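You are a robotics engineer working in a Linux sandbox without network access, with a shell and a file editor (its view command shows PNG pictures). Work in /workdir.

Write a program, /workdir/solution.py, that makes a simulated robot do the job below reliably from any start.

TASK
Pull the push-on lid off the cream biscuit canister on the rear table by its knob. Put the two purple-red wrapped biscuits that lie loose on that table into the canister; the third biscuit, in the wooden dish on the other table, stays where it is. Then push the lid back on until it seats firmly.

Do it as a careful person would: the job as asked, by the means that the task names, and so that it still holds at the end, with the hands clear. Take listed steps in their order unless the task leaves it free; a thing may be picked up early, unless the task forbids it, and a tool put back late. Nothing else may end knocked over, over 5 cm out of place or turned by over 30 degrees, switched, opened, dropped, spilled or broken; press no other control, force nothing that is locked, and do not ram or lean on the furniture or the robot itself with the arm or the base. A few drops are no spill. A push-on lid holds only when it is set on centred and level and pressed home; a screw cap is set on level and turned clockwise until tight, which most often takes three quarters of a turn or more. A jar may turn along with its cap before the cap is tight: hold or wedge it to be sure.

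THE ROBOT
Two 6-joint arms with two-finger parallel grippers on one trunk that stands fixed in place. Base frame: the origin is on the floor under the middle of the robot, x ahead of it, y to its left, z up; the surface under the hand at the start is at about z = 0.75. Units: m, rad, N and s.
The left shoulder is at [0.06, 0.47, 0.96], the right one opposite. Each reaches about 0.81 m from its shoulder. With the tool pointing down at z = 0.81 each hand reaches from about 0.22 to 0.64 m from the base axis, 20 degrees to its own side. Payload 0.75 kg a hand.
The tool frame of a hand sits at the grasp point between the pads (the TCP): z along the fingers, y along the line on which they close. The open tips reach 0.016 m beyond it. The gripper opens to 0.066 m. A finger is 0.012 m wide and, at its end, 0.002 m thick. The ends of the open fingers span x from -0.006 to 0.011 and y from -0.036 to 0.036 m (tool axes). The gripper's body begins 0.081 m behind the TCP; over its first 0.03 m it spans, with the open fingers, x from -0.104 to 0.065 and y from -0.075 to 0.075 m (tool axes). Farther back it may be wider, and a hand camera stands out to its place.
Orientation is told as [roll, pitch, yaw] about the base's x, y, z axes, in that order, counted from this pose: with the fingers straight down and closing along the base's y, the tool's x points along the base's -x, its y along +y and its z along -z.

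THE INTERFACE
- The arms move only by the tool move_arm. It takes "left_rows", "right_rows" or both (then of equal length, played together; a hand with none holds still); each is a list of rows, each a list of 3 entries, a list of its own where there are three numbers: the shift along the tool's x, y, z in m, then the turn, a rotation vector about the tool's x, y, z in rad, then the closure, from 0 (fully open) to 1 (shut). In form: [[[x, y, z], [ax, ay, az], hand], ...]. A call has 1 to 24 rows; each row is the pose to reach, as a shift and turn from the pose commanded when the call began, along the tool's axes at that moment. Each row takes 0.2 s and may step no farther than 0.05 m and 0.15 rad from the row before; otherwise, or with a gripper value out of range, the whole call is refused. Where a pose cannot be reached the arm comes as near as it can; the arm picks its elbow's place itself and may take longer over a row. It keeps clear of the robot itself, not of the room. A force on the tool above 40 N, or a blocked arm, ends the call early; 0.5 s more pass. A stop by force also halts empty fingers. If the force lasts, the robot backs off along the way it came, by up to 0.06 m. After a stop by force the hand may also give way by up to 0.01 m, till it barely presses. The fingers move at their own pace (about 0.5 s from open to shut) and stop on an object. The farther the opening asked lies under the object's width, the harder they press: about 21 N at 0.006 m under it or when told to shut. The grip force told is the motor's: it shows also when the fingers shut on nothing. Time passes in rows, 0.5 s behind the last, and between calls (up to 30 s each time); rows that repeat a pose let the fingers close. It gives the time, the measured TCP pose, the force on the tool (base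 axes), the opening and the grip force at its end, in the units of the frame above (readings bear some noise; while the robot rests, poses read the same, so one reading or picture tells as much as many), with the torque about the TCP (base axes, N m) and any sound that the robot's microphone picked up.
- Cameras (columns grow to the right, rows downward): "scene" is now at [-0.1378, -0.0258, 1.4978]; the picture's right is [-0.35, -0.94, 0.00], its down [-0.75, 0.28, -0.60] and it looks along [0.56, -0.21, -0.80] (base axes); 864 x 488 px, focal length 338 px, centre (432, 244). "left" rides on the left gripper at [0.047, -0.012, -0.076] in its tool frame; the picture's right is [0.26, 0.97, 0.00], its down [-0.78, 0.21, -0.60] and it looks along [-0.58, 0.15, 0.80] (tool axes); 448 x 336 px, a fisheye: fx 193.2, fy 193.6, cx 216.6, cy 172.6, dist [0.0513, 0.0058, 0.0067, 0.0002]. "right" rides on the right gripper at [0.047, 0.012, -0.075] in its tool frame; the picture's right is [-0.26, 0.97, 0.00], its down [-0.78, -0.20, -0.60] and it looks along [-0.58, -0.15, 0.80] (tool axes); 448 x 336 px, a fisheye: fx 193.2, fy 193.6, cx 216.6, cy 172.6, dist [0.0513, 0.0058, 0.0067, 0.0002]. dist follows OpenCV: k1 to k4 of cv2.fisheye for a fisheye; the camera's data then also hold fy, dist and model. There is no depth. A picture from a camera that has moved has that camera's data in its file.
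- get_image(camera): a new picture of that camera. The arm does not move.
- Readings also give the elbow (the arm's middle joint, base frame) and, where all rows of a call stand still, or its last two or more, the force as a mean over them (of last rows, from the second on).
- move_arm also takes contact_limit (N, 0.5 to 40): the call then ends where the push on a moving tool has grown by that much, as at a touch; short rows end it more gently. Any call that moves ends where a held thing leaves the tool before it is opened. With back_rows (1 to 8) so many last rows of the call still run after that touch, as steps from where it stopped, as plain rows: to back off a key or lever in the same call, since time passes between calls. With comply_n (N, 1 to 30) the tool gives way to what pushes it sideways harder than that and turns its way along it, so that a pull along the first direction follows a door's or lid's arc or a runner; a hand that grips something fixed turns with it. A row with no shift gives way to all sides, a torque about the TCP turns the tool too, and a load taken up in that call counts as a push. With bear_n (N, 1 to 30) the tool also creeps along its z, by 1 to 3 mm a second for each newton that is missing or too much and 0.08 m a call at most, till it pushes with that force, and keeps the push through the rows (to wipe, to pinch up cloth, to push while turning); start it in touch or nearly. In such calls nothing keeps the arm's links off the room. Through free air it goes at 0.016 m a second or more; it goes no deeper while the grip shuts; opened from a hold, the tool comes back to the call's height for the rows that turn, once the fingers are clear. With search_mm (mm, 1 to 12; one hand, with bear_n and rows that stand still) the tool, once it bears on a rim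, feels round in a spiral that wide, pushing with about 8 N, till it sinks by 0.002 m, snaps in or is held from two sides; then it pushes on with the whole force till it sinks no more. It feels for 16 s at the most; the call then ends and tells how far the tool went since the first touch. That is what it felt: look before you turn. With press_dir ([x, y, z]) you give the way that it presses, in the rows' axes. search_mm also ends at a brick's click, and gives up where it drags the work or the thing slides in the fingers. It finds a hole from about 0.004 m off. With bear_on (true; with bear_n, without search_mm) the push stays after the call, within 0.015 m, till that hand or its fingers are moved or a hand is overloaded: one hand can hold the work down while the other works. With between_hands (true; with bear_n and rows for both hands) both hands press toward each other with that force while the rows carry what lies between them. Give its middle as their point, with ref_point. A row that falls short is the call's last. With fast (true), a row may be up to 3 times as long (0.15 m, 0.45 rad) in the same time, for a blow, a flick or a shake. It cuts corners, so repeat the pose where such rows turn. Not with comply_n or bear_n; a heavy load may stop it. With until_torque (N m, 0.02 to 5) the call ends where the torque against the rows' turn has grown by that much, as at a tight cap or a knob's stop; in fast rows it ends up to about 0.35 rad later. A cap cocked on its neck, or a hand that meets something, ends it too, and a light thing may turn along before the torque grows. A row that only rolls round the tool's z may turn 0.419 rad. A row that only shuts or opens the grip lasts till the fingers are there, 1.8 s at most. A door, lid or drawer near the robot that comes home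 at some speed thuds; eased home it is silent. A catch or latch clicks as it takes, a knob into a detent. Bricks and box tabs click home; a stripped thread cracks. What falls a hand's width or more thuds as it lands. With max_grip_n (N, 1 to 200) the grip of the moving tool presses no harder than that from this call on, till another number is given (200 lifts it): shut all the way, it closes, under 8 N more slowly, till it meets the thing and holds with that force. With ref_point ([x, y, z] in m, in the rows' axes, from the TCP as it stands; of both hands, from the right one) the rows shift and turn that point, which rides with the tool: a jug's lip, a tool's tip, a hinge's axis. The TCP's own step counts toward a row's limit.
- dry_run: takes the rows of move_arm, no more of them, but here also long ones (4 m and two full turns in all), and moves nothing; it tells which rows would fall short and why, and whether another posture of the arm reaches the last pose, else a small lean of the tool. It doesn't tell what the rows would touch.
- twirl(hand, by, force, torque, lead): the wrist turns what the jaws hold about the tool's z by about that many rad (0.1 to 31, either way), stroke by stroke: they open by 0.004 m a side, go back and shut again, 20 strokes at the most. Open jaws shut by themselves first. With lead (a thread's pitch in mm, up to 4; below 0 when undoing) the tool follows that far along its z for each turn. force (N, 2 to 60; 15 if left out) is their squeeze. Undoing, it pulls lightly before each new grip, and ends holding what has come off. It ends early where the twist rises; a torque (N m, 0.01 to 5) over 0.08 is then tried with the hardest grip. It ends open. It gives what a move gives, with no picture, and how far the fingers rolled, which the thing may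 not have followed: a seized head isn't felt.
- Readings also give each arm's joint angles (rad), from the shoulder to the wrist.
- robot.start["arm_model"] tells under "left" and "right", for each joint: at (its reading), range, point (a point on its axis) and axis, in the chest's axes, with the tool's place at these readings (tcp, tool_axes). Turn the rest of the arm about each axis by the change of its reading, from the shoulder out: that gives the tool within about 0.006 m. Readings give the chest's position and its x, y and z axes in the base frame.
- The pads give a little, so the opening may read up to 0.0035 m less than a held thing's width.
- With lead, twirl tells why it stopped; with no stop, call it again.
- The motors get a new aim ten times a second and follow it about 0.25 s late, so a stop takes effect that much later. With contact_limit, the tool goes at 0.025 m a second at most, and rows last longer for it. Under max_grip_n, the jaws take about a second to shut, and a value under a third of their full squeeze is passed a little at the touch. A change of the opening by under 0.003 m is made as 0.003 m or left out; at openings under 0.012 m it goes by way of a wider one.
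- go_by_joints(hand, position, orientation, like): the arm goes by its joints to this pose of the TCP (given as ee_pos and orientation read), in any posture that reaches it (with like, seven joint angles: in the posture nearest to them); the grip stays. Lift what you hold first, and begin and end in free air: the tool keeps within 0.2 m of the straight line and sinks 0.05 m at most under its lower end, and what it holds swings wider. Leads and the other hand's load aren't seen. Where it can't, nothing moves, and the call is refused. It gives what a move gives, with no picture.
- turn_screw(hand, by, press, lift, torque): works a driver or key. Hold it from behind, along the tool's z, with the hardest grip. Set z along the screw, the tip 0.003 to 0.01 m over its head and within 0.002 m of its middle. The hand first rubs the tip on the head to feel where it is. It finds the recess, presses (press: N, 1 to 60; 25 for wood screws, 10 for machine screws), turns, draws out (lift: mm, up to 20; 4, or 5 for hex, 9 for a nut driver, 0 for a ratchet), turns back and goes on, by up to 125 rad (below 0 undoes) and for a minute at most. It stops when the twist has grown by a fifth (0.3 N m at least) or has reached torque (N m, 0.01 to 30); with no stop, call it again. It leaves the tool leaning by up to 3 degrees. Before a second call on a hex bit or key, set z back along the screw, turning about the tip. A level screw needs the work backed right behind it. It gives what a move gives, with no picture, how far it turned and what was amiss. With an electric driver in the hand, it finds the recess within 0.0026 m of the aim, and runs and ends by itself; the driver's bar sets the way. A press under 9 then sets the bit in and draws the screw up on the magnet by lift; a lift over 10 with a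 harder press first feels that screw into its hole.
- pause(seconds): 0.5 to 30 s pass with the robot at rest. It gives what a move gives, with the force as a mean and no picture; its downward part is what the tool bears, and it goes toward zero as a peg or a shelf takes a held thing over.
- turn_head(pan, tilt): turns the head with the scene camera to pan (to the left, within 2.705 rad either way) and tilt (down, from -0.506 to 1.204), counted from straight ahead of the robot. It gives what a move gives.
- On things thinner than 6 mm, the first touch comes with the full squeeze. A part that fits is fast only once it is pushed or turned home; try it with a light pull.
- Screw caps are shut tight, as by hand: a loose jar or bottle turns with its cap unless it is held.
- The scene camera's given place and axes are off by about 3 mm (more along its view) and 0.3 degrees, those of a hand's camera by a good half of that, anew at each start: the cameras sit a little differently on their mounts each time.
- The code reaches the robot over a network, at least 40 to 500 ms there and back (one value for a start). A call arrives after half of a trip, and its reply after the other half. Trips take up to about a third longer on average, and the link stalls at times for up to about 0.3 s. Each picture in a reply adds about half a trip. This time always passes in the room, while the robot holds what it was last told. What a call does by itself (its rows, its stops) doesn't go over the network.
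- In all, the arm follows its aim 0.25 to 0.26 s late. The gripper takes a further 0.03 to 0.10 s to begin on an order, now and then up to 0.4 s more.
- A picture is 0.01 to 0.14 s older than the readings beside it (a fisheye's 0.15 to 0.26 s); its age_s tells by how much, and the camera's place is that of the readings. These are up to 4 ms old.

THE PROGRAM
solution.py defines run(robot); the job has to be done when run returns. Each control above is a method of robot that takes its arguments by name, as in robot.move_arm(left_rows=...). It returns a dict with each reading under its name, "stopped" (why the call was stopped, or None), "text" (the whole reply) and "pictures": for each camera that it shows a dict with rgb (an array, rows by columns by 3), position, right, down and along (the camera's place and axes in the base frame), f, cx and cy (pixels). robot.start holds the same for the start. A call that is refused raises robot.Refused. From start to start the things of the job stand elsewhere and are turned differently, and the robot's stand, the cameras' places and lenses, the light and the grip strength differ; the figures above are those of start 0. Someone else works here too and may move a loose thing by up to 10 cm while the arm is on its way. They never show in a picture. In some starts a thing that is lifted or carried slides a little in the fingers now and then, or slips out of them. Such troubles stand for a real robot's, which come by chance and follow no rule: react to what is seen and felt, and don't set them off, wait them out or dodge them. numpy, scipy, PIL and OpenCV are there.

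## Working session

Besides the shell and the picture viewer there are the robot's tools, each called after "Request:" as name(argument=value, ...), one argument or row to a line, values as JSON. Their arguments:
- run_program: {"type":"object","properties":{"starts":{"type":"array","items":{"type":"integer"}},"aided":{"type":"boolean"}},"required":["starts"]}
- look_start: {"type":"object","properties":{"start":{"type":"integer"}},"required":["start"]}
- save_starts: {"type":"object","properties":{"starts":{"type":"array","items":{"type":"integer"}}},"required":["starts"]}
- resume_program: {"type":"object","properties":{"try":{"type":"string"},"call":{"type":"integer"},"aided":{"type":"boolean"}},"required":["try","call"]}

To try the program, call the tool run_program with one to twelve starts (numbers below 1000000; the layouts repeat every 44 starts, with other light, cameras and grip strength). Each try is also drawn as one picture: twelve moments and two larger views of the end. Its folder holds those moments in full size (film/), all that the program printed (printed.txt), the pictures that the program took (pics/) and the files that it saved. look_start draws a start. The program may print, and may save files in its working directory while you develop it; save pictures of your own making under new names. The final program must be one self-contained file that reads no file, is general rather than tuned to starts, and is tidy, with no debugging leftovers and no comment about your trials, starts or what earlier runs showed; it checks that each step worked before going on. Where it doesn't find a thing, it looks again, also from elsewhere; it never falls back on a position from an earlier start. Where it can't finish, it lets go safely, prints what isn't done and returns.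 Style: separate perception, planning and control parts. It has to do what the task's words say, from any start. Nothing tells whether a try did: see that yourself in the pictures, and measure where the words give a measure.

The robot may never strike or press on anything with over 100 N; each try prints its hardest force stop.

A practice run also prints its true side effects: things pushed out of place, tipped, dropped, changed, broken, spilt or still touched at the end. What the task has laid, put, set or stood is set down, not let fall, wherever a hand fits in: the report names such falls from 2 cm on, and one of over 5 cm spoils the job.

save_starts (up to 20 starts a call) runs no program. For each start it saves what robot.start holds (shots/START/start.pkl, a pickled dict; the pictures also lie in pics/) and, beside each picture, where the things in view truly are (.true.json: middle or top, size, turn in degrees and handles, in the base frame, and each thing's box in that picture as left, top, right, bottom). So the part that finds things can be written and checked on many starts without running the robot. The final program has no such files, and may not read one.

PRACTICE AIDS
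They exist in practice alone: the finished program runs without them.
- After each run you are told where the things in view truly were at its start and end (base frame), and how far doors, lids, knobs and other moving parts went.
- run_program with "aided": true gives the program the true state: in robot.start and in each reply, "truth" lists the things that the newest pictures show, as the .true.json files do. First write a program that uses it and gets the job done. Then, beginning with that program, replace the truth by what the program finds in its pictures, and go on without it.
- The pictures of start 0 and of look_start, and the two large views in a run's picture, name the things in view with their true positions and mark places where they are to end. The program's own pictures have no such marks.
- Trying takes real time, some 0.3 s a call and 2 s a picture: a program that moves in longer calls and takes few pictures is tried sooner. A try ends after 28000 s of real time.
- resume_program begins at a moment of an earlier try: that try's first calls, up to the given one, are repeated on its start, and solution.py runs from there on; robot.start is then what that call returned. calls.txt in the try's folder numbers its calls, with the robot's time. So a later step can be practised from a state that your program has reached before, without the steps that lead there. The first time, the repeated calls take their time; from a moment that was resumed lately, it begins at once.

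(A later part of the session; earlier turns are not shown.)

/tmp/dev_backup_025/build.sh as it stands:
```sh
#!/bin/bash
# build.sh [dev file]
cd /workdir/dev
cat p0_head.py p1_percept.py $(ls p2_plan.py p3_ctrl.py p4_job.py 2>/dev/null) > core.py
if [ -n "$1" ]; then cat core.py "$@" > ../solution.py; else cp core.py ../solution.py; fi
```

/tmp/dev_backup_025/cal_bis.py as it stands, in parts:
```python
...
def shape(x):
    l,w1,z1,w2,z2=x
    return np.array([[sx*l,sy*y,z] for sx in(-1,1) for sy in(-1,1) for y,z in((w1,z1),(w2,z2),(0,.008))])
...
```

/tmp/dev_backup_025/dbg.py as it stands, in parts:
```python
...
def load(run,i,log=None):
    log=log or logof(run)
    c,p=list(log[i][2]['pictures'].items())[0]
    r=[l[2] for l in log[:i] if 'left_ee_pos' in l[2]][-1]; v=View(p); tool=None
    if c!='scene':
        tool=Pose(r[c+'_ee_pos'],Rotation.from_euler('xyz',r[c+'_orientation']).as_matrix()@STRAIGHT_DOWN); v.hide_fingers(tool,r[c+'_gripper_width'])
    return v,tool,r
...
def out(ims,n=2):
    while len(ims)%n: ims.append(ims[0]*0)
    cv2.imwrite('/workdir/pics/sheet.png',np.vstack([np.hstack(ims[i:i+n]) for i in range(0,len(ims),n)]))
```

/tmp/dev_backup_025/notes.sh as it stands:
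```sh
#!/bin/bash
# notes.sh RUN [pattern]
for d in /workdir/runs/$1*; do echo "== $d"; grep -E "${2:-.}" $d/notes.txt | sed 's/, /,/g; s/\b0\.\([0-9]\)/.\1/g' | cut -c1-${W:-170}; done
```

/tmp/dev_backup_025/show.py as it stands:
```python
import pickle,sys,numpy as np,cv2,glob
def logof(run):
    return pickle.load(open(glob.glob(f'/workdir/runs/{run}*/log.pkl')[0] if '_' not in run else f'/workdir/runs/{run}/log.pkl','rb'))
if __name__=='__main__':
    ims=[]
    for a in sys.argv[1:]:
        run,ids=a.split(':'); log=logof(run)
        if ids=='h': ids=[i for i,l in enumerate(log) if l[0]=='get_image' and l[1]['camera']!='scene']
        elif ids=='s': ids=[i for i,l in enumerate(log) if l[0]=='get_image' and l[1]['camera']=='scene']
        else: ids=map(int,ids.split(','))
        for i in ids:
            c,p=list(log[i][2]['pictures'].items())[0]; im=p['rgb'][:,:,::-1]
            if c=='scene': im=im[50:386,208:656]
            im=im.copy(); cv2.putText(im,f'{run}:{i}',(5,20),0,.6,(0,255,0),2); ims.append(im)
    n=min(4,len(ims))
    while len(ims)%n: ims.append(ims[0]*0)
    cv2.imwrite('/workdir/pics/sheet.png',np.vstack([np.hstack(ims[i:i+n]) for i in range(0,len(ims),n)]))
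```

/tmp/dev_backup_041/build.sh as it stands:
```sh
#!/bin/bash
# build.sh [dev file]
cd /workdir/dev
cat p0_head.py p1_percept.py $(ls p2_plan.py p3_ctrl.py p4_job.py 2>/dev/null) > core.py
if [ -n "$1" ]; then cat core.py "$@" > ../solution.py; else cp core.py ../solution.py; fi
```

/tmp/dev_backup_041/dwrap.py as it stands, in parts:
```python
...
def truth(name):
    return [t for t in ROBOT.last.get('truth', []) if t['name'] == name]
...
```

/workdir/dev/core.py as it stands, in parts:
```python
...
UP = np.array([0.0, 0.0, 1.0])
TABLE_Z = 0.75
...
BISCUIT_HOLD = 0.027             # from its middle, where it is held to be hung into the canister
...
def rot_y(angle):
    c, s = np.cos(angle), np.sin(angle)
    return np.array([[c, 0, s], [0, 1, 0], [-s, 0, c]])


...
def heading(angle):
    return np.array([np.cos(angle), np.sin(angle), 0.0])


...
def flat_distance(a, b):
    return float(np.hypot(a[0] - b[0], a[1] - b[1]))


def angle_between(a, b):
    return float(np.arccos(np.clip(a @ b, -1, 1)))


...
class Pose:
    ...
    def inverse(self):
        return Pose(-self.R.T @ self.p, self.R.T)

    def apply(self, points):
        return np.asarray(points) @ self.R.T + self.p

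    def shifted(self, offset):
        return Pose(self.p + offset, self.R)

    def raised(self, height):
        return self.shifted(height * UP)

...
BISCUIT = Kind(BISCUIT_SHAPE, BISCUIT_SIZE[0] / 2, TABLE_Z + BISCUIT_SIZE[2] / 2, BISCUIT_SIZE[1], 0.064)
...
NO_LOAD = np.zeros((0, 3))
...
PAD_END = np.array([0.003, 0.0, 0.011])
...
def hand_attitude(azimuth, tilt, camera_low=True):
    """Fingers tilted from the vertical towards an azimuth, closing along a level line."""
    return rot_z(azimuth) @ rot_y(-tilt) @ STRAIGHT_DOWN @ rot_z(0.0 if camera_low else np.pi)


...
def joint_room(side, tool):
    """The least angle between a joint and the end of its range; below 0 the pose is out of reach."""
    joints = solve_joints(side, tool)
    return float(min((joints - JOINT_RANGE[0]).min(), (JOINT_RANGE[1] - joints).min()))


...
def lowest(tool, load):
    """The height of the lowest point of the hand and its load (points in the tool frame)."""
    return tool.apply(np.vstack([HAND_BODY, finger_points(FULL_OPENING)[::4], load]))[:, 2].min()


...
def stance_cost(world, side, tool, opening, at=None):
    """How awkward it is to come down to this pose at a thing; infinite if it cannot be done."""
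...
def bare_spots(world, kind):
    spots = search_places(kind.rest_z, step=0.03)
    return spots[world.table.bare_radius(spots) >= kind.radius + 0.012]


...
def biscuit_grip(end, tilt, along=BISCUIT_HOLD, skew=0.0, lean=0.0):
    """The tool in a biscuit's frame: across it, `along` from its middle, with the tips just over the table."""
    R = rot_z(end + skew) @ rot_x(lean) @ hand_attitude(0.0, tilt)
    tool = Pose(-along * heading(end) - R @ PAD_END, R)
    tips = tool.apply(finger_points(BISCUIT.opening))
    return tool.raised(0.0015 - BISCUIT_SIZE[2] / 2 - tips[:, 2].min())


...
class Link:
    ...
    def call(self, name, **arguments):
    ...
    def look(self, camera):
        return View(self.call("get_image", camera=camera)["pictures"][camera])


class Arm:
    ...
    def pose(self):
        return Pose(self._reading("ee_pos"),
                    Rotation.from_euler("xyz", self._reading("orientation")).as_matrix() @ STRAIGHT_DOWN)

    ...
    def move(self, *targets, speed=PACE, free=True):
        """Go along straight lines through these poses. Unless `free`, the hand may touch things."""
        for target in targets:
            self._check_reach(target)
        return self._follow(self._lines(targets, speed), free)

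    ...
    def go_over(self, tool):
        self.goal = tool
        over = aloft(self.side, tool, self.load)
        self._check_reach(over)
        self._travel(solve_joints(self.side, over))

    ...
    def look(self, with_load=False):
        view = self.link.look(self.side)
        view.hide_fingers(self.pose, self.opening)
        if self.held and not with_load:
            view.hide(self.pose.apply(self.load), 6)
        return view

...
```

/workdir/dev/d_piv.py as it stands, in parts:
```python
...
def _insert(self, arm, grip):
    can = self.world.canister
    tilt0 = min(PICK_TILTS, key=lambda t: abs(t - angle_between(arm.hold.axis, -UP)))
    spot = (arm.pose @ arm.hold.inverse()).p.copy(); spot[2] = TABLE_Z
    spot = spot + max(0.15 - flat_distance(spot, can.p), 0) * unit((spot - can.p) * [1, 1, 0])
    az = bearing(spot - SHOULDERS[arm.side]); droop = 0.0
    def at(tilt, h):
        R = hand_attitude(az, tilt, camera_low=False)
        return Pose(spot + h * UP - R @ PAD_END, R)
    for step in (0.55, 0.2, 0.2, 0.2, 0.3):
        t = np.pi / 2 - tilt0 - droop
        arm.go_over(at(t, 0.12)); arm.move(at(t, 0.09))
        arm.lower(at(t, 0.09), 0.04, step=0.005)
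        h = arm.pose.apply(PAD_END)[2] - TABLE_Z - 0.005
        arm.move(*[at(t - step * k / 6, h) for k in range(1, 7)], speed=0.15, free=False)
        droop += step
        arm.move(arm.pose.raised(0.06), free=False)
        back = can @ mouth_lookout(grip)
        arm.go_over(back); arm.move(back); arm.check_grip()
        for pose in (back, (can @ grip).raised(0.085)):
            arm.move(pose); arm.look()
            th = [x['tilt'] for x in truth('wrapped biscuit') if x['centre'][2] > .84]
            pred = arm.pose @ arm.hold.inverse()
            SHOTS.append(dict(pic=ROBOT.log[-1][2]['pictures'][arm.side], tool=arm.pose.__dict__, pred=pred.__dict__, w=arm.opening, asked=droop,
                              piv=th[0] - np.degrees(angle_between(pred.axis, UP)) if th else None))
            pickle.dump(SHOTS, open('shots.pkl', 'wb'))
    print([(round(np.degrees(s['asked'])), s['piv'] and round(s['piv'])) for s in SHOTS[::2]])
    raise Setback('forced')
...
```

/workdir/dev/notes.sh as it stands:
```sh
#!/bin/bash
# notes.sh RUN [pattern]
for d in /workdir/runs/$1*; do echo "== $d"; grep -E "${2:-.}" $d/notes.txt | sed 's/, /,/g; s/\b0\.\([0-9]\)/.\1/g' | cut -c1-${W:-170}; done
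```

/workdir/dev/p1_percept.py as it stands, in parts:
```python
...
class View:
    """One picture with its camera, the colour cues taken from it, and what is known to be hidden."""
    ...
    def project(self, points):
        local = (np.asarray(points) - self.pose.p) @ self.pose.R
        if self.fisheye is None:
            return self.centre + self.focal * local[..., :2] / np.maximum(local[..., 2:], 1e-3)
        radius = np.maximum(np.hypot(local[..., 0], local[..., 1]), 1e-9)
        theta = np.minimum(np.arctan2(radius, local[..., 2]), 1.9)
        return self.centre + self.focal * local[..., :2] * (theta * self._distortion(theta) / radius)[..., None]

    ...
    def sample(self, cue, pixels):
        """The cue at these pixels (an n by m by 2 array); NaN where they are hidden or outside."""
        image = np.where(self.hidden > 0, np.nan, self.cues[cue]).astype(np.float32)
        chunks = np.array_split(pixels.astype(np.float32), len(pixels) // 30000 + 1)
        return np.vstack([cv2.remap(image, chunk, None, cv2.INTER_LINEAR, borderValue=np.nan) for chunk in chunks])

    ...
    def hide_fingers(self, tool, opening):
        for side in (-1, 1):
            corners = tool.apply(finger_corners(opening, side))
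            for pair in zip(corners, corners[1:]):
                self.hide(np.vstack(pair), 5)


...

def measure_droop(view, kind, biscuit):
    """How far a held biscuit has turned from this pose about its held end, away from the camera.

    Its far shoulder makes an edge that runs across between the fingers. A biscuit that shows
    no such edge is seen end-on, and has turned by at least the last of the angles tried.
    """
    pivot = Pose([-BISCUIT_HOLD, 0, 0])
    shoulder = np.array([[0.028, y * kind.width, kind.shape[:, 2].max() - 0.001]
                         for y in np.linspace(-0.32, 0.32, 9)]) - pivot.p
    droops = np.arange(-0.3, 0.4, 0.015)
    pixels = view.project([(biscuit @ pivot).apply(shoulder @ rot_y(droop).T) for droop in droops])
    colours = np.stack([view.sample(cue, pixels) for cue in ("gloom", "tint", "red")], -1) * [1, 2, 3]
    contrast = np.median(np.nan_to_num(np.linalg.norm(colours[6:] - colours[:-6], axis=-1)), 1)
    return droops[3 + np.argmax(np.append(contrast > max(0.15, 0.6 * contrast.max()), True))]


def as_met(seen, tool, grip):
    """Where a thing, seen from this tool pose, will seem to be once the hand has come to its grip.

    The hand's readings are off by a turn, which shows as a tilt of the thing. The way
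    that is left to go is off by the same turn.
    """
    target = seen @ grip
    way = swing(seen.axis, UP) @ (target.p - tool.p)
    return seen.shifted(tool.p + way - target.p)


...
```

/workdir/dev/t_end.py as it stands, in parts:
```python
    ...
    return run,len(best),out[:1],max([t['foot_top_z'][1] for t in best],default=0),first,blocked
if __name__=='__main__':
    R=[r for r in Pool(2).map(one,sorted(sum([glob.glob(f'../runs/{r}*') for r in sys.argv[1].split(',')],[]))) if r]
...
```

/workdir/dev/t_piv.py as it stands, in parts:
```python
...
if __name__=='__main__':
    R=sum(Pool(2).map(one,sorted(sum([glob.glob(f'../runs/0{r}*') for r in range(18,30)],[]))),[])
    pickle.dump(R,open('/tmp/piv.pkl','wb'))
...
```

Request:
run_program(
  starts=[133,147,145,139],
  aided=true,
)

```text
start 133: the program ran to its end; ended at 141 s after 92 calls; force stops 0; side effects: none; picture: runs/043_start133/film.png
truly, at the start (base frame, m): biscuit canister middle [0.357, 0.026, 0.817], turned -76.0 degrees; wrapped biscuit middle [0.273, -0.167, 0.758], turned 87.0 degrees; wrapped biscuit middle [0.467, 0.143, 0.758], turned 33.0 degrees; lid middle [0.357, 0.026, 0.893], turned -76.0 degrees
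truly, at the end (base frame, m): biscuit canister middle [0.357, 0.026, 0.817], turned -76.0 degrees; wrapped biscuit middle [0.405, -0.306, 0.758], turned -20.0 degrees; wrapped biscuit middle [0.467, 0.143, 0.758], turned 33.0 degrees; lid middle [0.503, -0.43, 0.772], turned -131.0 degrees; plastic wrapping film middle [0.508, 0.43, 0.754], its own corners [[0.67, 0.376, 0.758], [0.592, 0.579, 0.754], [0.354, 0.474, 0.762], [0.425, 0.321, 0.782]], 90% lying open; glasses case lid middle [0.575, -0.328, 0.779], turned to -0.0 degrees (shut 0.0, open 95.0)
truly, parts that move: glasses case lid turns from 0 (shut) to 95 (open) degrees: -0 at the start, -0 to -0 on the way, -0 at the end
Setback: a pose is out of the right arm's reach.
Not done: 2 of the biscuits did not get into the canister, and the lid has not been pushed home over both biscuits.
END lid[ 146. -456. -121.] t0 can[0.357, 0.026, 0.817] t0 [[0.405, -0.306, 0.758], [0.467, 0.143, 0.758]]

start 147: the program ran to its end; ended at 145 s after 99 calls; force stops 0; side effects: none; picture: runs/043_start147/film.png
truly, at the start (base frame, m): biscuit canister middle [0.47, 0.006, 0.817], turned 57.0 degrees; wrapped biscuit middle [0.41, -0.15, 0.758], turned 96.0 degrees; wrapped biscuit middle [0.35, 0.147, 0.758], turned -163.0 degrees; lid middle [0.47, 0.006, 0.893], turned 57.0 degrees
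truly, at the end (base frame, m): biscuit canister middle [0.47, 0.007, 0.817], turned 57.0 degrees; wrapped biscuit middle [0.41, -0.15, 0.758], turned 96.0 degrees; wrapped biscuit middle [0.425, 0.224, 0.758], turned -171.0 degrees; plastic wrapping film middle [0.508, 0.48, 0.754], its own corners [[0.669, 0.426, 0.758], [0.592, 0.63, 0.754], [0.354, 0.524, 0.762], [0.425, 0.371, 0.782]], 90% lying open; glass pebble middle [0.276, 0.335, 0.753], turned -110.0 degrees
truly, parts that move: glasses case lid turns from 0 (shut) to 95 (open) degrees: -0 at the start, -0 to -0 on the way, -0 at the end
Setback: a pose is out of the left arm's reach.
Not done: 2 of the biscuits did not get into the canister, and the lid has not been pushed home over both biscuits.
END unseen bis[0.47, 0.007, 0.817]t0 wra[0.41, -0.15, 0.758]t0 wra[0.425, 0.224, 0.758]t0 [[0.41, -0.15, 0.758], [0.425, 0.224, 0.758]]

start 145: the program ran to its end; ended at 148 s after 94 calls; force stops 0; side effects: none; picture: runs/043_start145/film.png
truly, at the start (base frame, m): biscuit canister middle [0.413, 0.005, 0.817], turned -120.0 degrees; wrapped biscuit middle [0.291, -0.175, 0.758], turned 100.0 degrees; wrapped biscuit middle [0.375, 0.164, 0.758], turned 98.0 degrees; lid middle [0.413, 0.005, 0.893], turned -120.0 degrees; coffee cup middle [0.491, -0.183, 0.783], turned -55.0 degrees; saucer middle [0.484, -0.173, 0.76], turned 90.0 degrees; glasses case lid middle [0.475, -0.328, 0.779], turned to -0.0 degrees (shut 0.0, open 95.0)
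truly, at the end (base frame, m): biscuit canister middle [0.413, 0.005, 0.817], turned -120.0 degrees; wrapped biscuit middle [0.407, -0.467, 0.758], turned 47.0 degrees; wrapped biscuit middle [0.375, 0.164, 0.758], turned 98.0 degrees; glasses case lid middle [0.475, -0.328, 0.779], turned to -0.0 degrees (shut 0.0, open 95.0); plastic wrapping film middle [0.508, 0.43, 0.754], its own corners [[0.67, 0.376, 0.758], [0.592, 0.579, 0.754], [0.354, 0.474, 0.762], [0.425, 0.321, 0.782]], 90% lying open; glasses case middle [0.475, -0.328, 0.759], turned 114.0 degrees
truly, parts that move: glasses case lid turns from 0 (shut) to 95 (open) degrees: -0 at the start, -0 to -0 on the way, -0 at the end
Setback: a pose is out of the right arm's reach.
Not done: 2 of the biscuits did not get into the canister, and the lid has not been pushed home over both biscuits.
END unseen bis[0.413, 0.005, 0.817]t0 wra[0.407, -0.467, 0.758]t0 wra[0.375, 0.164, 0.758]t0 [[0.407, -0.467, 0.758], [0.375, 0.164, 0.758]]

start 139: the program ran to its end; ended at 136 s after 91 calls; force stops 0; side effects: none; picture: runs/043_start139/film.png
truly, at the start (base frame, m): biscuit canister middle [0.431, 0.036, 0.817], turned -60.0 degrees; wrapped biscuit middle [0.353, -0.133, 0.758], turned 118.0 degrees; wrapped biscuit middle [0.353, 0.173, 0.758], turned 156.0 degrees; lid middle [0.431, 0.036, 0.893], turned -60.0 degrees
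truly, at the end (base frame, m): biscuit canister middle [0.43, 0.035, 0.817], turned -60.0 degrees; wrapped biscuit middle [0.554, -0.462, 0.758], turned -45.0 degrees; wrapped biscuit middle [0.353, 0.173, 0.758], turned 156.0 degrees; plastic wrapping film middle [0.508, 0.48, 0.754], its own corners [[0.669, 0.426, 0.758], [0.592, 0.63, 0.754], [0.354, 0.524, 0.762], [0.425, 0.371, 0.782]], 90% lying open
truly, parts that move: glasses case lid turns from 0 (shut) to 95 (open) degrees: -0 at the start, -0 to -0 on the way, -0 at the end
Setback: a pose is out of the right arm's reach.
Not done: 2 of the biscuits did not get into the canister, and the lid has not been pushed home over both biscuits.
END unseen bis[0.43, 0.035, 0.817]t0 wra[0.554, -0.462, 0.758]t0 wra[0.353, 0.173, 0.758]t0 [[0.554, -0.462, 0.758], [0.353, 0.173, 0.758]]
```

```bash
cd /workdir/dev && python3 - <<'E'
s=open('d_piv.py').read()
s=s.replace('''    def at(tilt, h):
        R = hand_attitude(az, tilt, camera_low=False)
        return Pose(spot + h * UP - R @ PAD_END, R)
''','''    def at(tilt, h, a=None):
        R = hand_attitude(az if a is None else a, tilt, camera_low=False)
        return Pose(spot + h * UP - R @ PAD_END, R)
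    spots = [s for s in bare_spots(self.world, BISCUIT) if flat_distance(s, can.p) > .2 and flat_distance(s, self.world.lid.p) > .15]
    best = []
    for s in spots[::2]:
        spot = s * [1, 1, 0] + TABLE_Z * UP
        for a in np.arange(-3, 3.1, .3):
            room = min(joint_room(arm.side, at(t, h, a)) for t in (.95, .4, -.5) for h in (.07, .22))
            if room > .15 and all(stance_cost(self.world, arm.side, at(t, .07, a), .035) < np.inf for t in (.95, -.5)): best.append((room, a, spot))
    _, az, spot = max(best, key=lambda b: b[0])
''')
open('d_piv.py','w').write(s)
E
./build.sh dwrap.py d_piv.py
```

```text
(no output)
```

Request:
run_program(
  starts=[133,147,139],
  aided=true,
)

```text
start 133: the program ran to its end; ended at 340 s after 198 calls; force stops 0; side effects: none; picture: runs/044_start133/film.png
truly, at the start (base frame, m): biscuit canister middle [0.357, 0.026, 0.817], turned -76.0 degrees; wrapped biscuit middle [0.273, -0.167, 0.758], turned 87.0 degrees; wrapped biscuit middle [0.467, 0.143, 0.758], turned 33.0 degrees; lid middle [0.357, 0.026, 0.893], turned -76.0 degrees
truly, at the end (base frame, m): biscuit canister middle [0.357, 0.025, 0.817], turned -76.0 degrees; wrapped biscuit middle [0.401, -0.306, 0.758], turned -20.0 degrees; wrapped biscuit middle [0.467, 0.143, 0.758], turned 33.0 degrees; lid middle [0.503, -0.432, 0.772], turned -131.0 degrees; plastic wrapping film middle [0.508, 0.43, 0.754], its own corners [[0.67, 0.376, 0.758], [0.592, 0.579, 0.754], [0.354, 0.474, 0.762], [0.425, 0.321, 0.782]], 90% lying open; glasses case lid middle [0.575, -0.328, 0.779], turned to -0.0 degrees (shut 0.0, open 95.0)
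truly, parts that move: glasses case lid turns from 0 (shut) to 95 (open) degrees: -0 at the start, -0 to -0 on the way, -0 at the end
[(32, -2), (43, -12), (54, -11), (66, -11), (83, -12)]
Setback: forced.
Not done: 2 of the biscuits did not get into the canister, and the lid has not been pushed home over both biscuits.
END lid[ 146. -457. -121.] t0 can[0.357, 0.025, 0.817] t0 [[0.401, -0.306, 0.758], [0.467, 0.143, 0.758]]

start 147: the program ran to its end; ended at 294 s after 185 calls; force stops 0; side effects: none; picture: runs/044_start147/film.png
truly, at the start (base frame, m): biscuit canister middle [0.47, 0.006, 0.817], turned 57.0 degrees; wrapped biscuit middle [0.41, -0.15, 0.758], turned 96.0 degrees; wrapped biscuit middle [0.35, 0.147, 0.758], turned -163.0 degrees; lid middle [0.47, 0.006, 0.893], turned 57.0 degrees
truly, at the end (base frame, m): biscuit canister middle [0.468, 0.007, 0.817], turned 56.0 degrees; wrapped biscuit middle [0.41, -0.15, 0.758], turned 96.0 degrees; wrapped biscuit middle [0.423, 0.226, 0.758], turned -171.0 degrees; plastic wrapping film middle [0.508, 0.48, 0.754], its own corners [[0.669, 0.426, 0.758], [0.592, 0.63, 0.754], [0.354, 0.524, 0.762], [0.425, 0.371, 0.782]], 90% lying open
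truly, parts that move: glasses case lid turns from 0 (shut) to 95 (open) degrees: -0 at the start, -0 to -0 on the way, -0 at the end
[(32, 9), (43, 8), (54, 1), (66, -2), (83, -2)]
Setback: forced.
Not done: 2 of the biscuits did not get into the canister, and the lid has not been pushed home over both biscuits.
END unseen bis[0.468, 0.007, 0.817]t0 wra[0.41, -0.15, 0.758]t0 wra[0.423, 0.226, 0.758]t0 [[0.41, -0.15, 0.758], [0.423, 0.226, 0.758]]

start 139: the program ran to its end; ended at 335 s after 198 calls; force stops 0; side effects: none; picture: runs/044_start139/film.png
truly, at the start (base frame, m): biscuit canister middle [0.431, 0.036, 0.817], turned -60.0 degrees; wrapped biscuit middle [0.353, -0.133, 0.758], turned 118.0 degrees; wrapped biscuit middle [0.353, 0.173, 0.758], turned 156.0 degrees; lid middle [0.431, 0.036, 0.893], turned -60.0 degrees
truly, at the end (base frame, m): biscuit canister middle [0.432, 0.037, 0.817], turned -60.0 degrees; wrapped biscuit middle [0.554, -0.461, 0.758], turned -45.0 degrees; wrapped biscuit middle [0.353, 0.173, 0.758], turned 156.0 degrees; plastic wrapping film middle [0.508, 0.48, 0.754], its own corners [[0.669, 0.426, 0.758], [0.592, 0.63, 0.754], [0.354, 0.524, 0.762], [0.425, 0.371, 0.782]], 90% lying open
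truly, parts that move: glasses case lid turns from 0 (shut) to 95 (open) degrees: -0 at the start, -0 to -0 on the way, -0 at the end
[(32, -3), (43, -8), (54, -9), (66, -8), (83, -8)]
Setback: forced.
Not done: 2 of the biscuits did not get into the canister, and the lid has not been pushed home over both biscuits.
END unseen bis[0.432, 0.037, 0.817]t0 wra[0.554, -0.461, 0.758]t0 wra[0.353, 0.173, 0.758]t0 [[0.554, -0.461, 0.758], [0.353, 0.173, 0.758]]
```

```bash
cd /workdir/dev && python3 - <<'E'
s=open('d_piv.py').read()
a=s.index('    for step in (0.55'); b=s.index('        arm.move(arm.pose.raised(0.06)')
s=s[:a]+'''    def piv():
        th = [x['tilt'] for x in truth('wrapped biscuit') if x['centre'][2] > .765 and flat_distance(x['centre'], arm.pose.p) < .08]
        return th[0] - np.degrees(angle_between((arm.pose @ arm.hold.inverse()).axis, UP)) if th else None
    def squeeze(n):
        self.link.call('move_arm', **{arm.side + '_rows': [[[0, 0, 0], [0, 0, 0], 1.0]] * 3}, max_grip_n=n)
    for want in (0.55, 0.75, 0.95, 1.15, 1.4):
        t = np.pi / 2 - tilt0 - droop + 0.45
        t = min(t, 1.15)
        lean = t - (np.pi / 2 - tilt0) + droop
        arm.go_over(at(t, 0.12)); arm.move(at(t, 0.074 * np.cos(lean) + 0.012)); arm.look()
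        squeeze(6)
        for k in range(16):
            arm.move(at(t, 0.074 * np.cos(lean) + 0.008 - 0.003 * k).shifted(-0.006 * k * heading(az)), speed=0.05, free=False)
            if (piv() or 0) > np.degrees(want) - 3 or lowest(arm.pose, NO_LOAD) < TABLE_Z + 0.008: break
        droop = np.radians(piv()) if piv() is not None else want
        squeeze(200)
'''+s[b:]
s=s.replace("(.95, .4, -.5)","(1.15, .6, 0.2)").replace("(.95, -.5)","(1.15, .2)")
open('d_piv.py','w').write(s)
E
./build.sh dwrap.py d_piv.py
```

```text
(no output)
```

Request:
run_program(
  starts=[133,147],
  aided=true,
)

```text
start 133: the program ran to its end; ended at 285 s after 187 calls; force stops 1, the hardest at 40 N; side effects: none; picture: runs/045_start133/film.png
truly, at the start (base frame, m): biscuit canister middle [0.357, 0.026, 0.817], turned -76.0 degrees; wrapped biscuit middle [0.273, -0.167, 0.758], turned 87.0 degrees; wrapped biscuit middle [0.467, 0.143, 0.758], turned 33.0 degrees; lid middle [0.357, 0.026, 0.893], turned -76.0 degrees
truly, at the end (base frame, m): biscuit canister middle [0.357, 0.026, 0.817], turned -76.0 degrees; wrapped biscuit middle [0.278, -0.261, 0.758], turned -12.0 degrees; wrapped biscuit middle [0.467, 0.143, 0.758], turned 33.0 degrees; lid middle [0.373, -0.459, 0.772], turned -178.0 degrees; plastic wrapping film middle [0.508, 0.43, 0.754], its own corners [[0.67, 0.376, 0.758], [0.592, 0.579, 0.754], [0.354, 0.474, 0.762], [0.425, 0.321, 0.782]], 90% lying open; glasses case lid middle [0.575, -0.328, 0.779], turned to -0.0 degrees (shut 0.0, open 95.0)
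truly, parts that move: glasses case lid turns from 0 (shut) to 95 (open) degrees: -0 at the start, -0 to -0 on the way, -0 at the end
[(32, 34), (41, 44), (54, 56), (66, 67), (81, 82)]
Setback: forced.
Not done: 2 of the biscuits did not get into the canister, and the lid has not been pushed home over both biscuits.
END lid[  16. -485. -121.] t0 can[0.357, 0.026, 0.817] t0 [[0.278, -0.261, 0.758], [0.467, 0.143, 0.758]]

start 147: the program ran to its end; ended at 257 s after 165 calls; force stops 0; side effects: none; picture: runs/045_start147/film.png
truly, at the start (base frame, m): biscuit canister middle [0.47, 0.006, 0.817], turned 57.0 degrees; wrapped biscuit middle [0.41, -0.15, 0.758], turned 96.0 degrees; wrapped biscuit middle [0.35, 0.147, 0.758], turned -163.0 degrees; lid middle [0.47, 0.006, 0.893], turned 57.0 degrees
truly, at the end (base frame, m): biscuit canister middle [0.475, 0.004, 0.817], turned 64.0 degrees; wrapped biscuit middle [0.41, -0.15, 0.758], turned 96.0 degrees; wrapped biscuit middle [0.357, 0.238, 0.758], turned -166.0 degrees; plastic wrapping film middle [0.508, 0.48, 0.754], its own corners [[0.669, 0.426, 0.758], [0.592, 0.63, 0.754], [0.354, 0.524, 0.762], [0.425, 0.371, 0.782]], 90% lying open
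truly, parts that move: glasses case lid turns from 0 (shut) to 95 (open) degrees: -0 at the start, -0 to -0 on the way, -0 at the end
[(31, 32), (40, 39), (53, 53), (64, 64), (80, 81)]
Setback: forced.
Not done: 2 of the biscuits did not get into the canister, and the lid has not been pushed home over both biscuits.
END unseen bis[0.475, 0.004, 0.817]t0 wra[0.41, -0.15, 0.758]t0 wra[0.357, 0.238, 0.758]t0 [[0.41, -0.15, 0.758], [0.357, 0.238, 0.758]]
```

Request:
run_program(
  starts=[146,143,137],
  aided=true,
)

```text
start 146: the program ran to its end; ended at 325 s after 197 calls; force stops 0; side effects: none; picture: runs/046_start146/film.png
truly, at the start (base frame, m): biscuit canister middle [0.551, -0.176, 0.817], turned 172.0 degrees; wrapped biscuit middle [0.465, -0.298, 0.758], turned 92.0 degrees; wrapped biscuit middle [0.435, -0.017, 0.758], turned 179.0 degrees; lid middle [0.551, -0.176, 0.893], turned 172.0 degrees
truly, at the end (base frame, m): biscuit canister middle [0.55, -0.176, 0.817], turned 172.0 degrees; wrapped biscuit middle [0.402, -0.387, 0.758], turned -38.0 degrees; wrapped biscuit middle [0.435, -0.017, 0.758], turned 179.0 degrees; lid middle [0.563, -0.466, 0.772], turned 140.0 degrees; plastic wrapping film middle [0.558, 0.43, 0.754], its own corners [[0.72, 0.376, 0.758], [0.642, 0.579, 0.754], [0.404, 0.474, 0.762], [0.475, 0.321, 0.782]], 90% lying open
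truly, parts that move: glasses case lid turns from 0 (shut) to 95 (open) degrees: -0 at the start, -0 to -0 on the way, -0 at the end
[(-1, 0), (6, 6), (6, 7), (6, 7), (9, 10)]
Setback: forced.
Not done: 2 of the biscuits did not get into the canister, and the lid has not been pushed home over both biscuits.
END lid[  13. -290. -121.] t0 can[0.55, -0.176, 0.817] t0 [[0.402, -0.387, 0.758], [0.435, -0.017, 0.758]]

start 143: the program ran to its end; ended at 412 s after 210 calls; force stops 0; side effects: none; picture: runs/046_start143/film.png
truly, at the start (base frame, m): biscuit canister middle [0.474, 0.036, 0.817], turned -109.0 degrees; wrapped biscuit middle [0.425, -0.201, 0.758], turned -66.0 degrees; wrapped biscuit middle [0.495, 0.201, 0.758], turned 107.0 degrees; lid middle [0.474, 0.036, 0.893], turned -109.0 degrees; coffee cup middle [0.613, -0.133, 0.783], turned -55.0 degrees
truly, at the end (base frame, m): biscuit canister middle [0.475, 0.035, 0.817], turned -108.0 degrees; wrapped biscuit middle [0.345, -0.444, 0.758], turned -44.0 degrees; wrapped biscuit middle [0.495, 0.203, 0.758], turned 108.0 degrees; lid middle [0.529, -0.436, 0.772], turned 165.0 degrees; plastic wrapping film middle [0.508, 0.48, 0.754], its own corners [[0.67, 0.426, 0.758], [0.592, 0.629, 0.754], [0.354, 0.524, 0.762], [0.425, 0.371, 0.782]], 90% lying open
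truly, parts that move: glasses case lid turns from 0 (shut) to 95 (open) degrees: -0 at the start, -0 to -0 on the way, -0 at the end
Setback: the left hand does not hold what it should.
[(19, 22), (42, 42), (54, 54), (64, 61), (78, 77)]
Setback: forced.
Not done: 2 of the biscuits did not get into the canister, and the lid has not been pushed home over both biscuits.
END lid[  54. -471. -121.] t0 can[0.475, 0.035, 0.817] t0 [[0.345, -0.444, 0.758], [0.495, 0.203, 0.758]]

start 137: the program ran to its end; ended at 330 s after 198 calls; force stops 0; side effects: none; picture: runs/046_start137/film.png
truly, at the start (base frame, m): biscuit canister middle [0.531, 0.191, 0.817], turned 132.0 degrees; wrapped biscuit middle [0.392, -0.045, 0.758], turned 65.0 degrees; wrapped biscuit middle [0.454, 0.365, 0.758], turned -30.0 degrees; lid middle [0.531, 0.191, 0.893], turned 132.0 degrees; coffee cup middle [0.598, -0.01, 0.783], turned -55.0 degrees; saucer middle [0.591, 0.0, 0.76], turned 90.0 degrees; glasses case lid middle [0.583, -0.155, 0.779], turned to -0.0 degrees (shut 0.0, open 95.0)
truly, at the end (base frame, m): biscuit canister middle [0.534, 0.194, 0.817], turned 131.0 degrees; wrapped biscuit middle [0.347, 0.035, 0.758], turned 92.0 degrees; wrapped biscuit middle [0.454, 0.365, 0.758], turned -30.0 degrees; plastic wrapping film middle [0.458, 0.53, 0.754], its own corners [[0.62, 0.476, 0.758], [0.542, 0.679, 0.754], [0.304, 0.574, 0.762], [0.375, 0.421, 0.782]], 90% lying open
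truly, parts that move: glasses case lid turns from 0 (shut) to 95 (open) degrees: -0 at the start, -0 to -0 on the way, -0 at the end
[(25, 26), (43, 43), (52, 53), (67, 69), (78, 78)]
Setback: forced.
Not done: 2 of the biscuits did not get into the canister, and the lid has not been pushed home over both biscuits.
END unseen bis[0.534, 0.194, 0.817]t0 wra[0.347, 0.035, 0.758]t0 wra[0.454, 0.365, 0.758]t0 [[0.347, 0.035, 0.758], [0.454, 0.365, 0.758]]
```

```bash
cd /workdir/dev && W=150 ./notes.sh 045_start133 | grep -B2 -A2 "force on the tool" | cut -c1-150; cat > t_piv4.py <<'E'
from dbg import *
import glob,pickle
P=[]
for d in sorted(glob.glob('../runs/04[56]_*')):
    try: S=pickle.load(open(d+'/shots.pkl','rb'))
    except FileNotFoundError: continue
    for k,s in enumerate(S): P.append(dict(s,run=d[8:],n=k%2,tool=Pose(**s['tool']),pred=Pose(**s['pred'])))
if __name__=='__main__':
    ims=[]
    for r in P:
        if r['n']: continue
        v=View(r['pic']); v.hide_fingers(r['tool'],r['w'])
        im=np.clip(v.rgb[:,:,::-1]*1.2,0,255).astype(np.uint8)[20:200,130:310].copy()
        cv2.putText(im,f"{r['piv'] and round(r['piv'])} -> {np.degrees(measure_droop(v,BISCUIT,r['pred'])):.0f}",(2,14),0,.5,(255,255,255),2); ims.append(im)
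    out(ims,5)
E
python3 t_piv4.py
```

```text
 50 lower True sunk [-2.4 -1.7 20.5] bis[.357,.026,.817]t0 lid[.376,-.432,.772]t0 wra[.273,-.167,.758]t0 wra[.467,.143,.758]t0
 51 grip .0333 bis[.357,.026,.817]t0 lid[.376,-.432,.772]t0 wra[.275,-.168,.758]t1 wra[.467,.143,.758]t0
 69 move_arm stopped: stopped in row 5 (right hand): the force on the tool passed its limit at 40 N (the readings are from after the stop); the comman
168 SETBACK forced
168 > survey bis[.357,.026,.817]t0 wra[.355,.065,.933]t136 wra[.467,.143,.758]t0
```

View /workdir/pics/sheet.png

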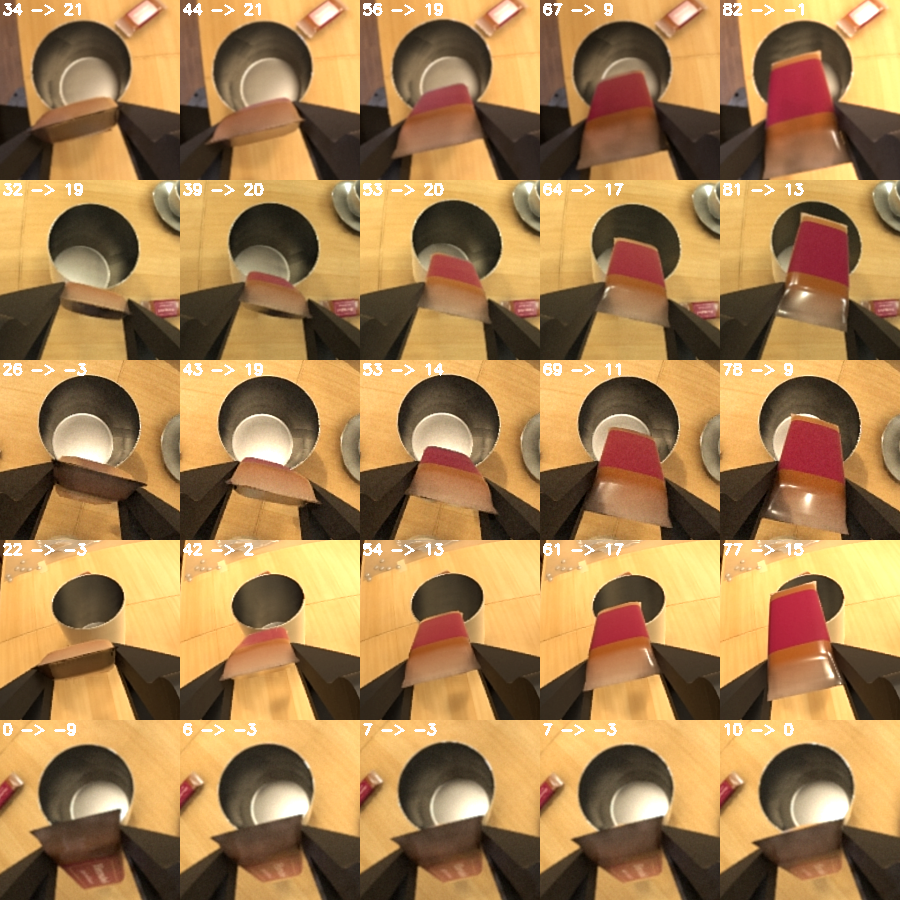

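```bash
cd /workdir/dev && sed -i "s/for r in range(18,30)/for r in list(range(18,30))+[32,37,39,42]/" t_piv.py && python3 t_piv.py | cut -c1-400 && cat > t_piv5.py <<'E'
from dbg import *
import pickle
from t_piv4 import P
R=pickle.load(open('/tmp/piv.pkl','rb'))
for r in R: r['pred']=r['tool']@biscuit_grip(0.,r['tilt']).inverse()
def prof(r,cue,z,droops,xs=(0.006,0.012,0.018)):
    v=r.get('v')
    if v is None:
        v=View(r['pic']); v.hide_fingers(r['tool'],r['w']); v.cues={k:v.cues[k] for k in ('red','glossy red','tint','gloom')}; v.rgb=None; r['v']=v
    pivot=Pose([-BISCUIT_HOLD,0,0])
    pts=np.array([[x,y*.034,z] for x in xs for y in np.linspace(-.3,.3,7)])-pivot.p
    px=v.project([(r['pred']@pivot).apply(pts@rot_y(d).T) for d in droops])
    return np.nan_to_num(v.sample(cue,px))
if __name__=='__main__':
  for n in (0,2):
    A=[r for r in R if r['n']==n]; B=[r for r in P if r['n']==min(n,1)]
    for r in A+B:
        r['lo']=np.median(prof(r,'red',.008,np.arange(-.3,.3,.03)),1).max()
        r['hi']=np.median(prof(r,'red',-.008,np.arange(.7,1.8,.05)),1).max()
    print('n',n,len(A)); nm=lambda r:f"{r['run'][1:3]}_{r['run'][9:]}:{r.get('i','')}"
    print(' lowest lo',[(round(float(r['lo']),3),nm(r),r['piv'] and round(r['piv'])) for r in sorted(A,key=lambda r:r['lo'])[:12]], np.percentile([r['lo'] for r in A],[10,25,50]).round(3))
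    print(' highest hi',[(round(float(r['hi']),3),nm(r)) for r in sorted(A,key=lambda r:-r['hi'])[:6]])
    print(' pos',[(round(r['piv']),round(float(r['lo']),2),round(float(r['hi']),2)) for r in sorted([b for b in B if b['piv'] is not None],key=lambda r:r['piv'])])
E
python3 t_piv5.py
```

```text
558 238
lift [(180, '042_start39'), (180, '019_start2'), (179, '037_start108'), (179, '019_start2'), (25, '029_start91'), (4, '042_start41'), (4, '037_start106'), (3, '021_start19'), (2, '024_start55'), (2, '021_start6')]
piv (array([ 0,  0,  0,  0, 36, 86, 57, 27,  3,  0,  0,  1,  2,  0]), array([-30, -25, -20, -15, -10,  -5,   0,   5,  10,  15,  20,  25,  30,  35,  40]))
[('019_start2', 72, 59), ('019_start2', 109, 34), ('019_start2', 117, 31), ('024_start62', 127, 13), ('024_start62', 137, 12), ('026_start100', 82, 11), ('029_start91', 56, 25), ('029_start91', 58, 25), ('029_start91', 68, 29), ('037_start108', 101, 12), ('037_start108', 166, 60), ('037_start108', 167, 60), ('037_start108', 169, 56), ('039_start114', 109, 11), ('039_start114', 110, 11), ('039_star
n 0 238
 lowest lo [(0.002, '29_91:56', 25), (0.025, '25_73:53', None), (0.028, '24_62:127', 13), (0.031, '22_21:89', 3), (0.035, '26_100:82', 11), (0.045, '19_3:52', 4), (0.046, '39_149:61', 2), (0.047, '39_149:144', 1), (0.048, '39_136:107', -4), (0.049, '21_20:103', 2), (0.051, '20_4:55', -5), (0.058, '18_3:79', 6)] [0.068 0.096 0.137]
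 highest hi [(0.148, '32_111:107'), (0.13, '29_101:91'), (0.123, '37_103:128'), (0.112, '25_72:150'), (0.112, '29_89:87'), (0.104, '39_115:139')]
 pos [(0, 0.14, -0.0), (6, 0.11, -0.0), (7, 0.11, -0.0), (7, 0.11, -0.0), (10, 0.09, -0.0), (22, 0.02, 0.04), (26, 0.04, 0.04), (32, 0.0, -0.01), (34, -0.0, 0.06), (39, 0.0, 0.12), (42, 0.03, 0.22), (43, 0.02, 0.07), (44, -0.0, 0.09), (53, 0.05, 0.13), (53, 0.0, 0.3), (54, 0.05, 0.26), (56, -0.0, 0.23), (61, 0.05, 0.3), (64, 0.0, 0.34), (67, 0.05, 0.26), (69, 0.07, 0.31), (77, 0.06, 0.37), (78, 0.08, 0.37), (81, 0.02, 0.39), (82, 0.05, 0.36)]
n 2 87
 lowest lo [(-0.006, '29_91:68', 29), (0.003, '37_108:101', 12), (0.048, '29_91:134', -3), (0.063, '39_117:94', -4), (0.064, '27_105:126', 5), (0.068, '39_117:178', -1), (0.069, '32_111:110', 6), (0.072, '27_107:79', -3), (0.072, '29_92:107', 4), (0.073, '39_112:92', -4), (0.074, '39_115:60', -3), (0.076, '29_92:69', -3)] [0.073 0.096 0.126]
 highest hi [(0.086, '37_104:101'), (0.082, '32_94:63'), (0.081, '27_142:79'), (0.081, '29_93:64'), (0.078, '27_116:140'), (0.07, '29_95:103')]
 pos [(0, 0.16, -0.0), (6, 0.13, -0.0), (7, 0.12, -0.0), (7, 0.12, -0.0), (9, 0.1, -0.0), (19, 0.03, 0.06), (26, 0.05, 0.05), (32, -0.02, -0.0), (34, -0.0, 0.06), (39, -0.02, 0.1), (41, 0.03, 0.14), (43, 0.03, 0.08), (44, 0.0, 0.08), (50, 0.05, 0.25), (52, 0.05, 0.09), (53, -0.01, 0.26), (56, 0.0, 0.19), (61, 0.05, 0.32), (64, -0.02, 0.34), (67, 0.05, 0.25), (68, 0.07, 0.31), (73, 0.06, 0.39), (78, 0.08, 0.37), (80, 0.02, 0.39), (82, 0.05, 0.31)]
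```

```bash
cd /workdir/dev && cat > t_piv6.py <<'E'
from t_piv5 import *
A=[r for r in R if r['n']==0]
for r in A:
    r['lo']=np.median(prof(r,'red',.008,np.arange(-.3,.3,.03)),1).max(); r['hi']=np.median(prof(r,'red',-.008,np.arange(.7,1.8,.05)),1).max()
S=sorted(A,key=lambda r:r['lo'])[:14]+sorted(A,key=lambda r:-r['hi'])[:4]
ims=[]
for r in S:
    im=np.clip(r['pic']['rgb'][:,:,::-1]*1.3,0,255).astype(np.uint8)[60:210,140:300].copy()
    cv2.putText(im,f"{r['piv'] and round(r['piv'])} {r['lo']:.2f} {r['hi']:.2f}",(2,14),0,.5,(255,255,255),2); ims.append(im)
out(ims,6)
E
python3 t_piv6.py
```

```text
(no output)
```

View /workdir/pics/sheet.png

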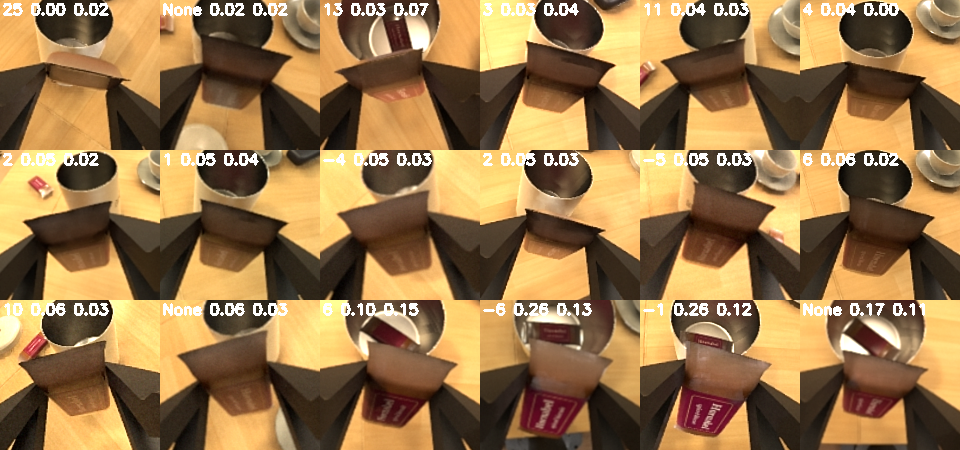

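```bash
cd /workdir/dev && python3 - <<'E'
def sub(f,a,b):
    s=open(f).read(); assert s.count(a)==1,(f,a); open(f,'w').write(s.replace(a,b))
s=open('p1_percept.py').read()
a=s.index('def measure_droop'); b=s.index('def as_met')
s=s[:a]+'''def droop_track(view, biscuit, points, droops):
    """The pixels of these points of a biscuit as it turns about its held end, away from the camera."""
    pivot = Pose([-BISCUIT_HOLD, 0, 0])
    return view.project([(biscuit @ pivot).apply((np.array(points) - pivot.p) @ rot_y(d).T) for d in droops])


def measure_droop(view, kind, biscuit):
    """How far a held biscuit has turned from this pose, as long as it shows its upper side.

    Its far shoulder makes an edge that runs across between the fingers. A biscuit that shows
    no such edge is seen end-on, and has turned by at least the last of the angles tried.
    """
    shoulder = [[0.028, y * kind.width, kind.shape[:, 2].max() - 0.001] for y in np.linspace(-0.32, 0.32, 9)]
    droops = np.arange(-0.3, 0.4, 0.015)
    pixels = droop_track(view, biscuit, shoulder, droops)
    colours = np.stack([view.sample(cue, pixels) for cue in ("gloom", "tint", "red")], -1) * [1, 2, 3]
    contrast = np.median(np.nan_to_num(np.linalg.norm(colours[6:] - colours[:-6], axis=-1)), 1)
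    return droops[3 + np.argmax(np.append(contrast > max(0.15, 0.6 * contrast.max()), True))]


def shows_underside(view, kind, biscuit):
    """Whether a held biscuit has turned so far that its label shows beyond the fingertips.

    The label of a biscuit in the background is too small to cover these points.
    """
    label = [[x, y * kind.width, kind.shape[:, 2].min()] for x in (0.004, 0.012) for y in np.linspace(-0.4, 0.4, 9)]
    red = view.sample("red", droop_track(view, biscuit, label, np.arange(0.6, 2.0, 0.04)))
    return np.percentile(np.nan_to_num(red), 30, axis=1).max() > 0.14


'''+s[b:]
open('p1_percept.py','w').write(s)
E
./build.sh && cat > t_piv7.py <<'E'
from t_piv5 import *
import core
def score(r):
    v=View(r['pic']); v.hide_fingers(r['tool'],r['w']); kind=BISCUIT
    label=[[x,y*kind.width,kind.shape[:,2].min()] for x in (0.004,0.012) for y in np.linspace(-.4,.4,9)]
    return round(float(np.percentile(np.nan_to_num(v.sample('red',droop_track(v,r['pred'],label,np.arange(.6,2.,.04)))),30,axis=1).max()),2)
for n in (0,2):
    print(n,'neg',sorted([(score(r),r['run'][1:3]+'_'+r['run'][9:]) for r in R if r['n']==n],reverse=True)[:6])
    print(n,'pos',sorted([(round(r['piv']),score(r)) for r in P if r['n']==min(n,1) and r['piv'] is not None and r['piv']>30]))
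ref=[r for r in R if r['run']=='042_start39' and r['side']=='left'][-1]
for f in ('041_start39/pics/075','041_start39/pics/092','041_start39/pics/170','041_start39/pics/185'):
    print(f,score(dict(ref,pic=dict(ref['pic'],rgb=cv2.imread(f'../runs/{f}_left.png')[:,:,::-1]))))
E
python3 t_piv7.py
```

```text
0 neg [(0.09, '26_98'), (0.09, '21_10'), (0.08, '37_104'), (0.08, '32_94'), (0.08, '29_99'), (0.08, '29_93')]
0 pos [(32, -0.01), (34, 0.05), (39, 0.24), (42, 0.08), (43, 0.06), (44, 0.09), (53, 0.07), (53, 0.29), (54, 0.09), (56, 0.23), (61, 0.1), (64, 0.34), (67, 0.26), (69, 0.1), (77, 0.11), (78, 0.11), (81, 0.39), (82, 0.35)]
2 neg [(0.08, '37_104'), (0.08, '32_94'), (0.08, '29_93'), (0.08, '27_142'), (0.08, '27_116'), (0.07, '39_118')]
2 pos [(32, -0.0), (34, 0.06), (39, 0.17), (41, 0.07), (43, 0.05), (44, 0.08), (50, 0.09), (52, 0.08), (53, 0.25), (56, 0.19), (61, 0.1), (64, 0.33), (67, 0.25), (68, 0.11), (73, 0.11), (78, 0.11), (80, 0.39), (82, 0.31)]
041_start39/pics/075 0.02
041_start39/pics/092 0.02
041_start39/pics/170 0.22
041_start39/pics/185 0.29
```

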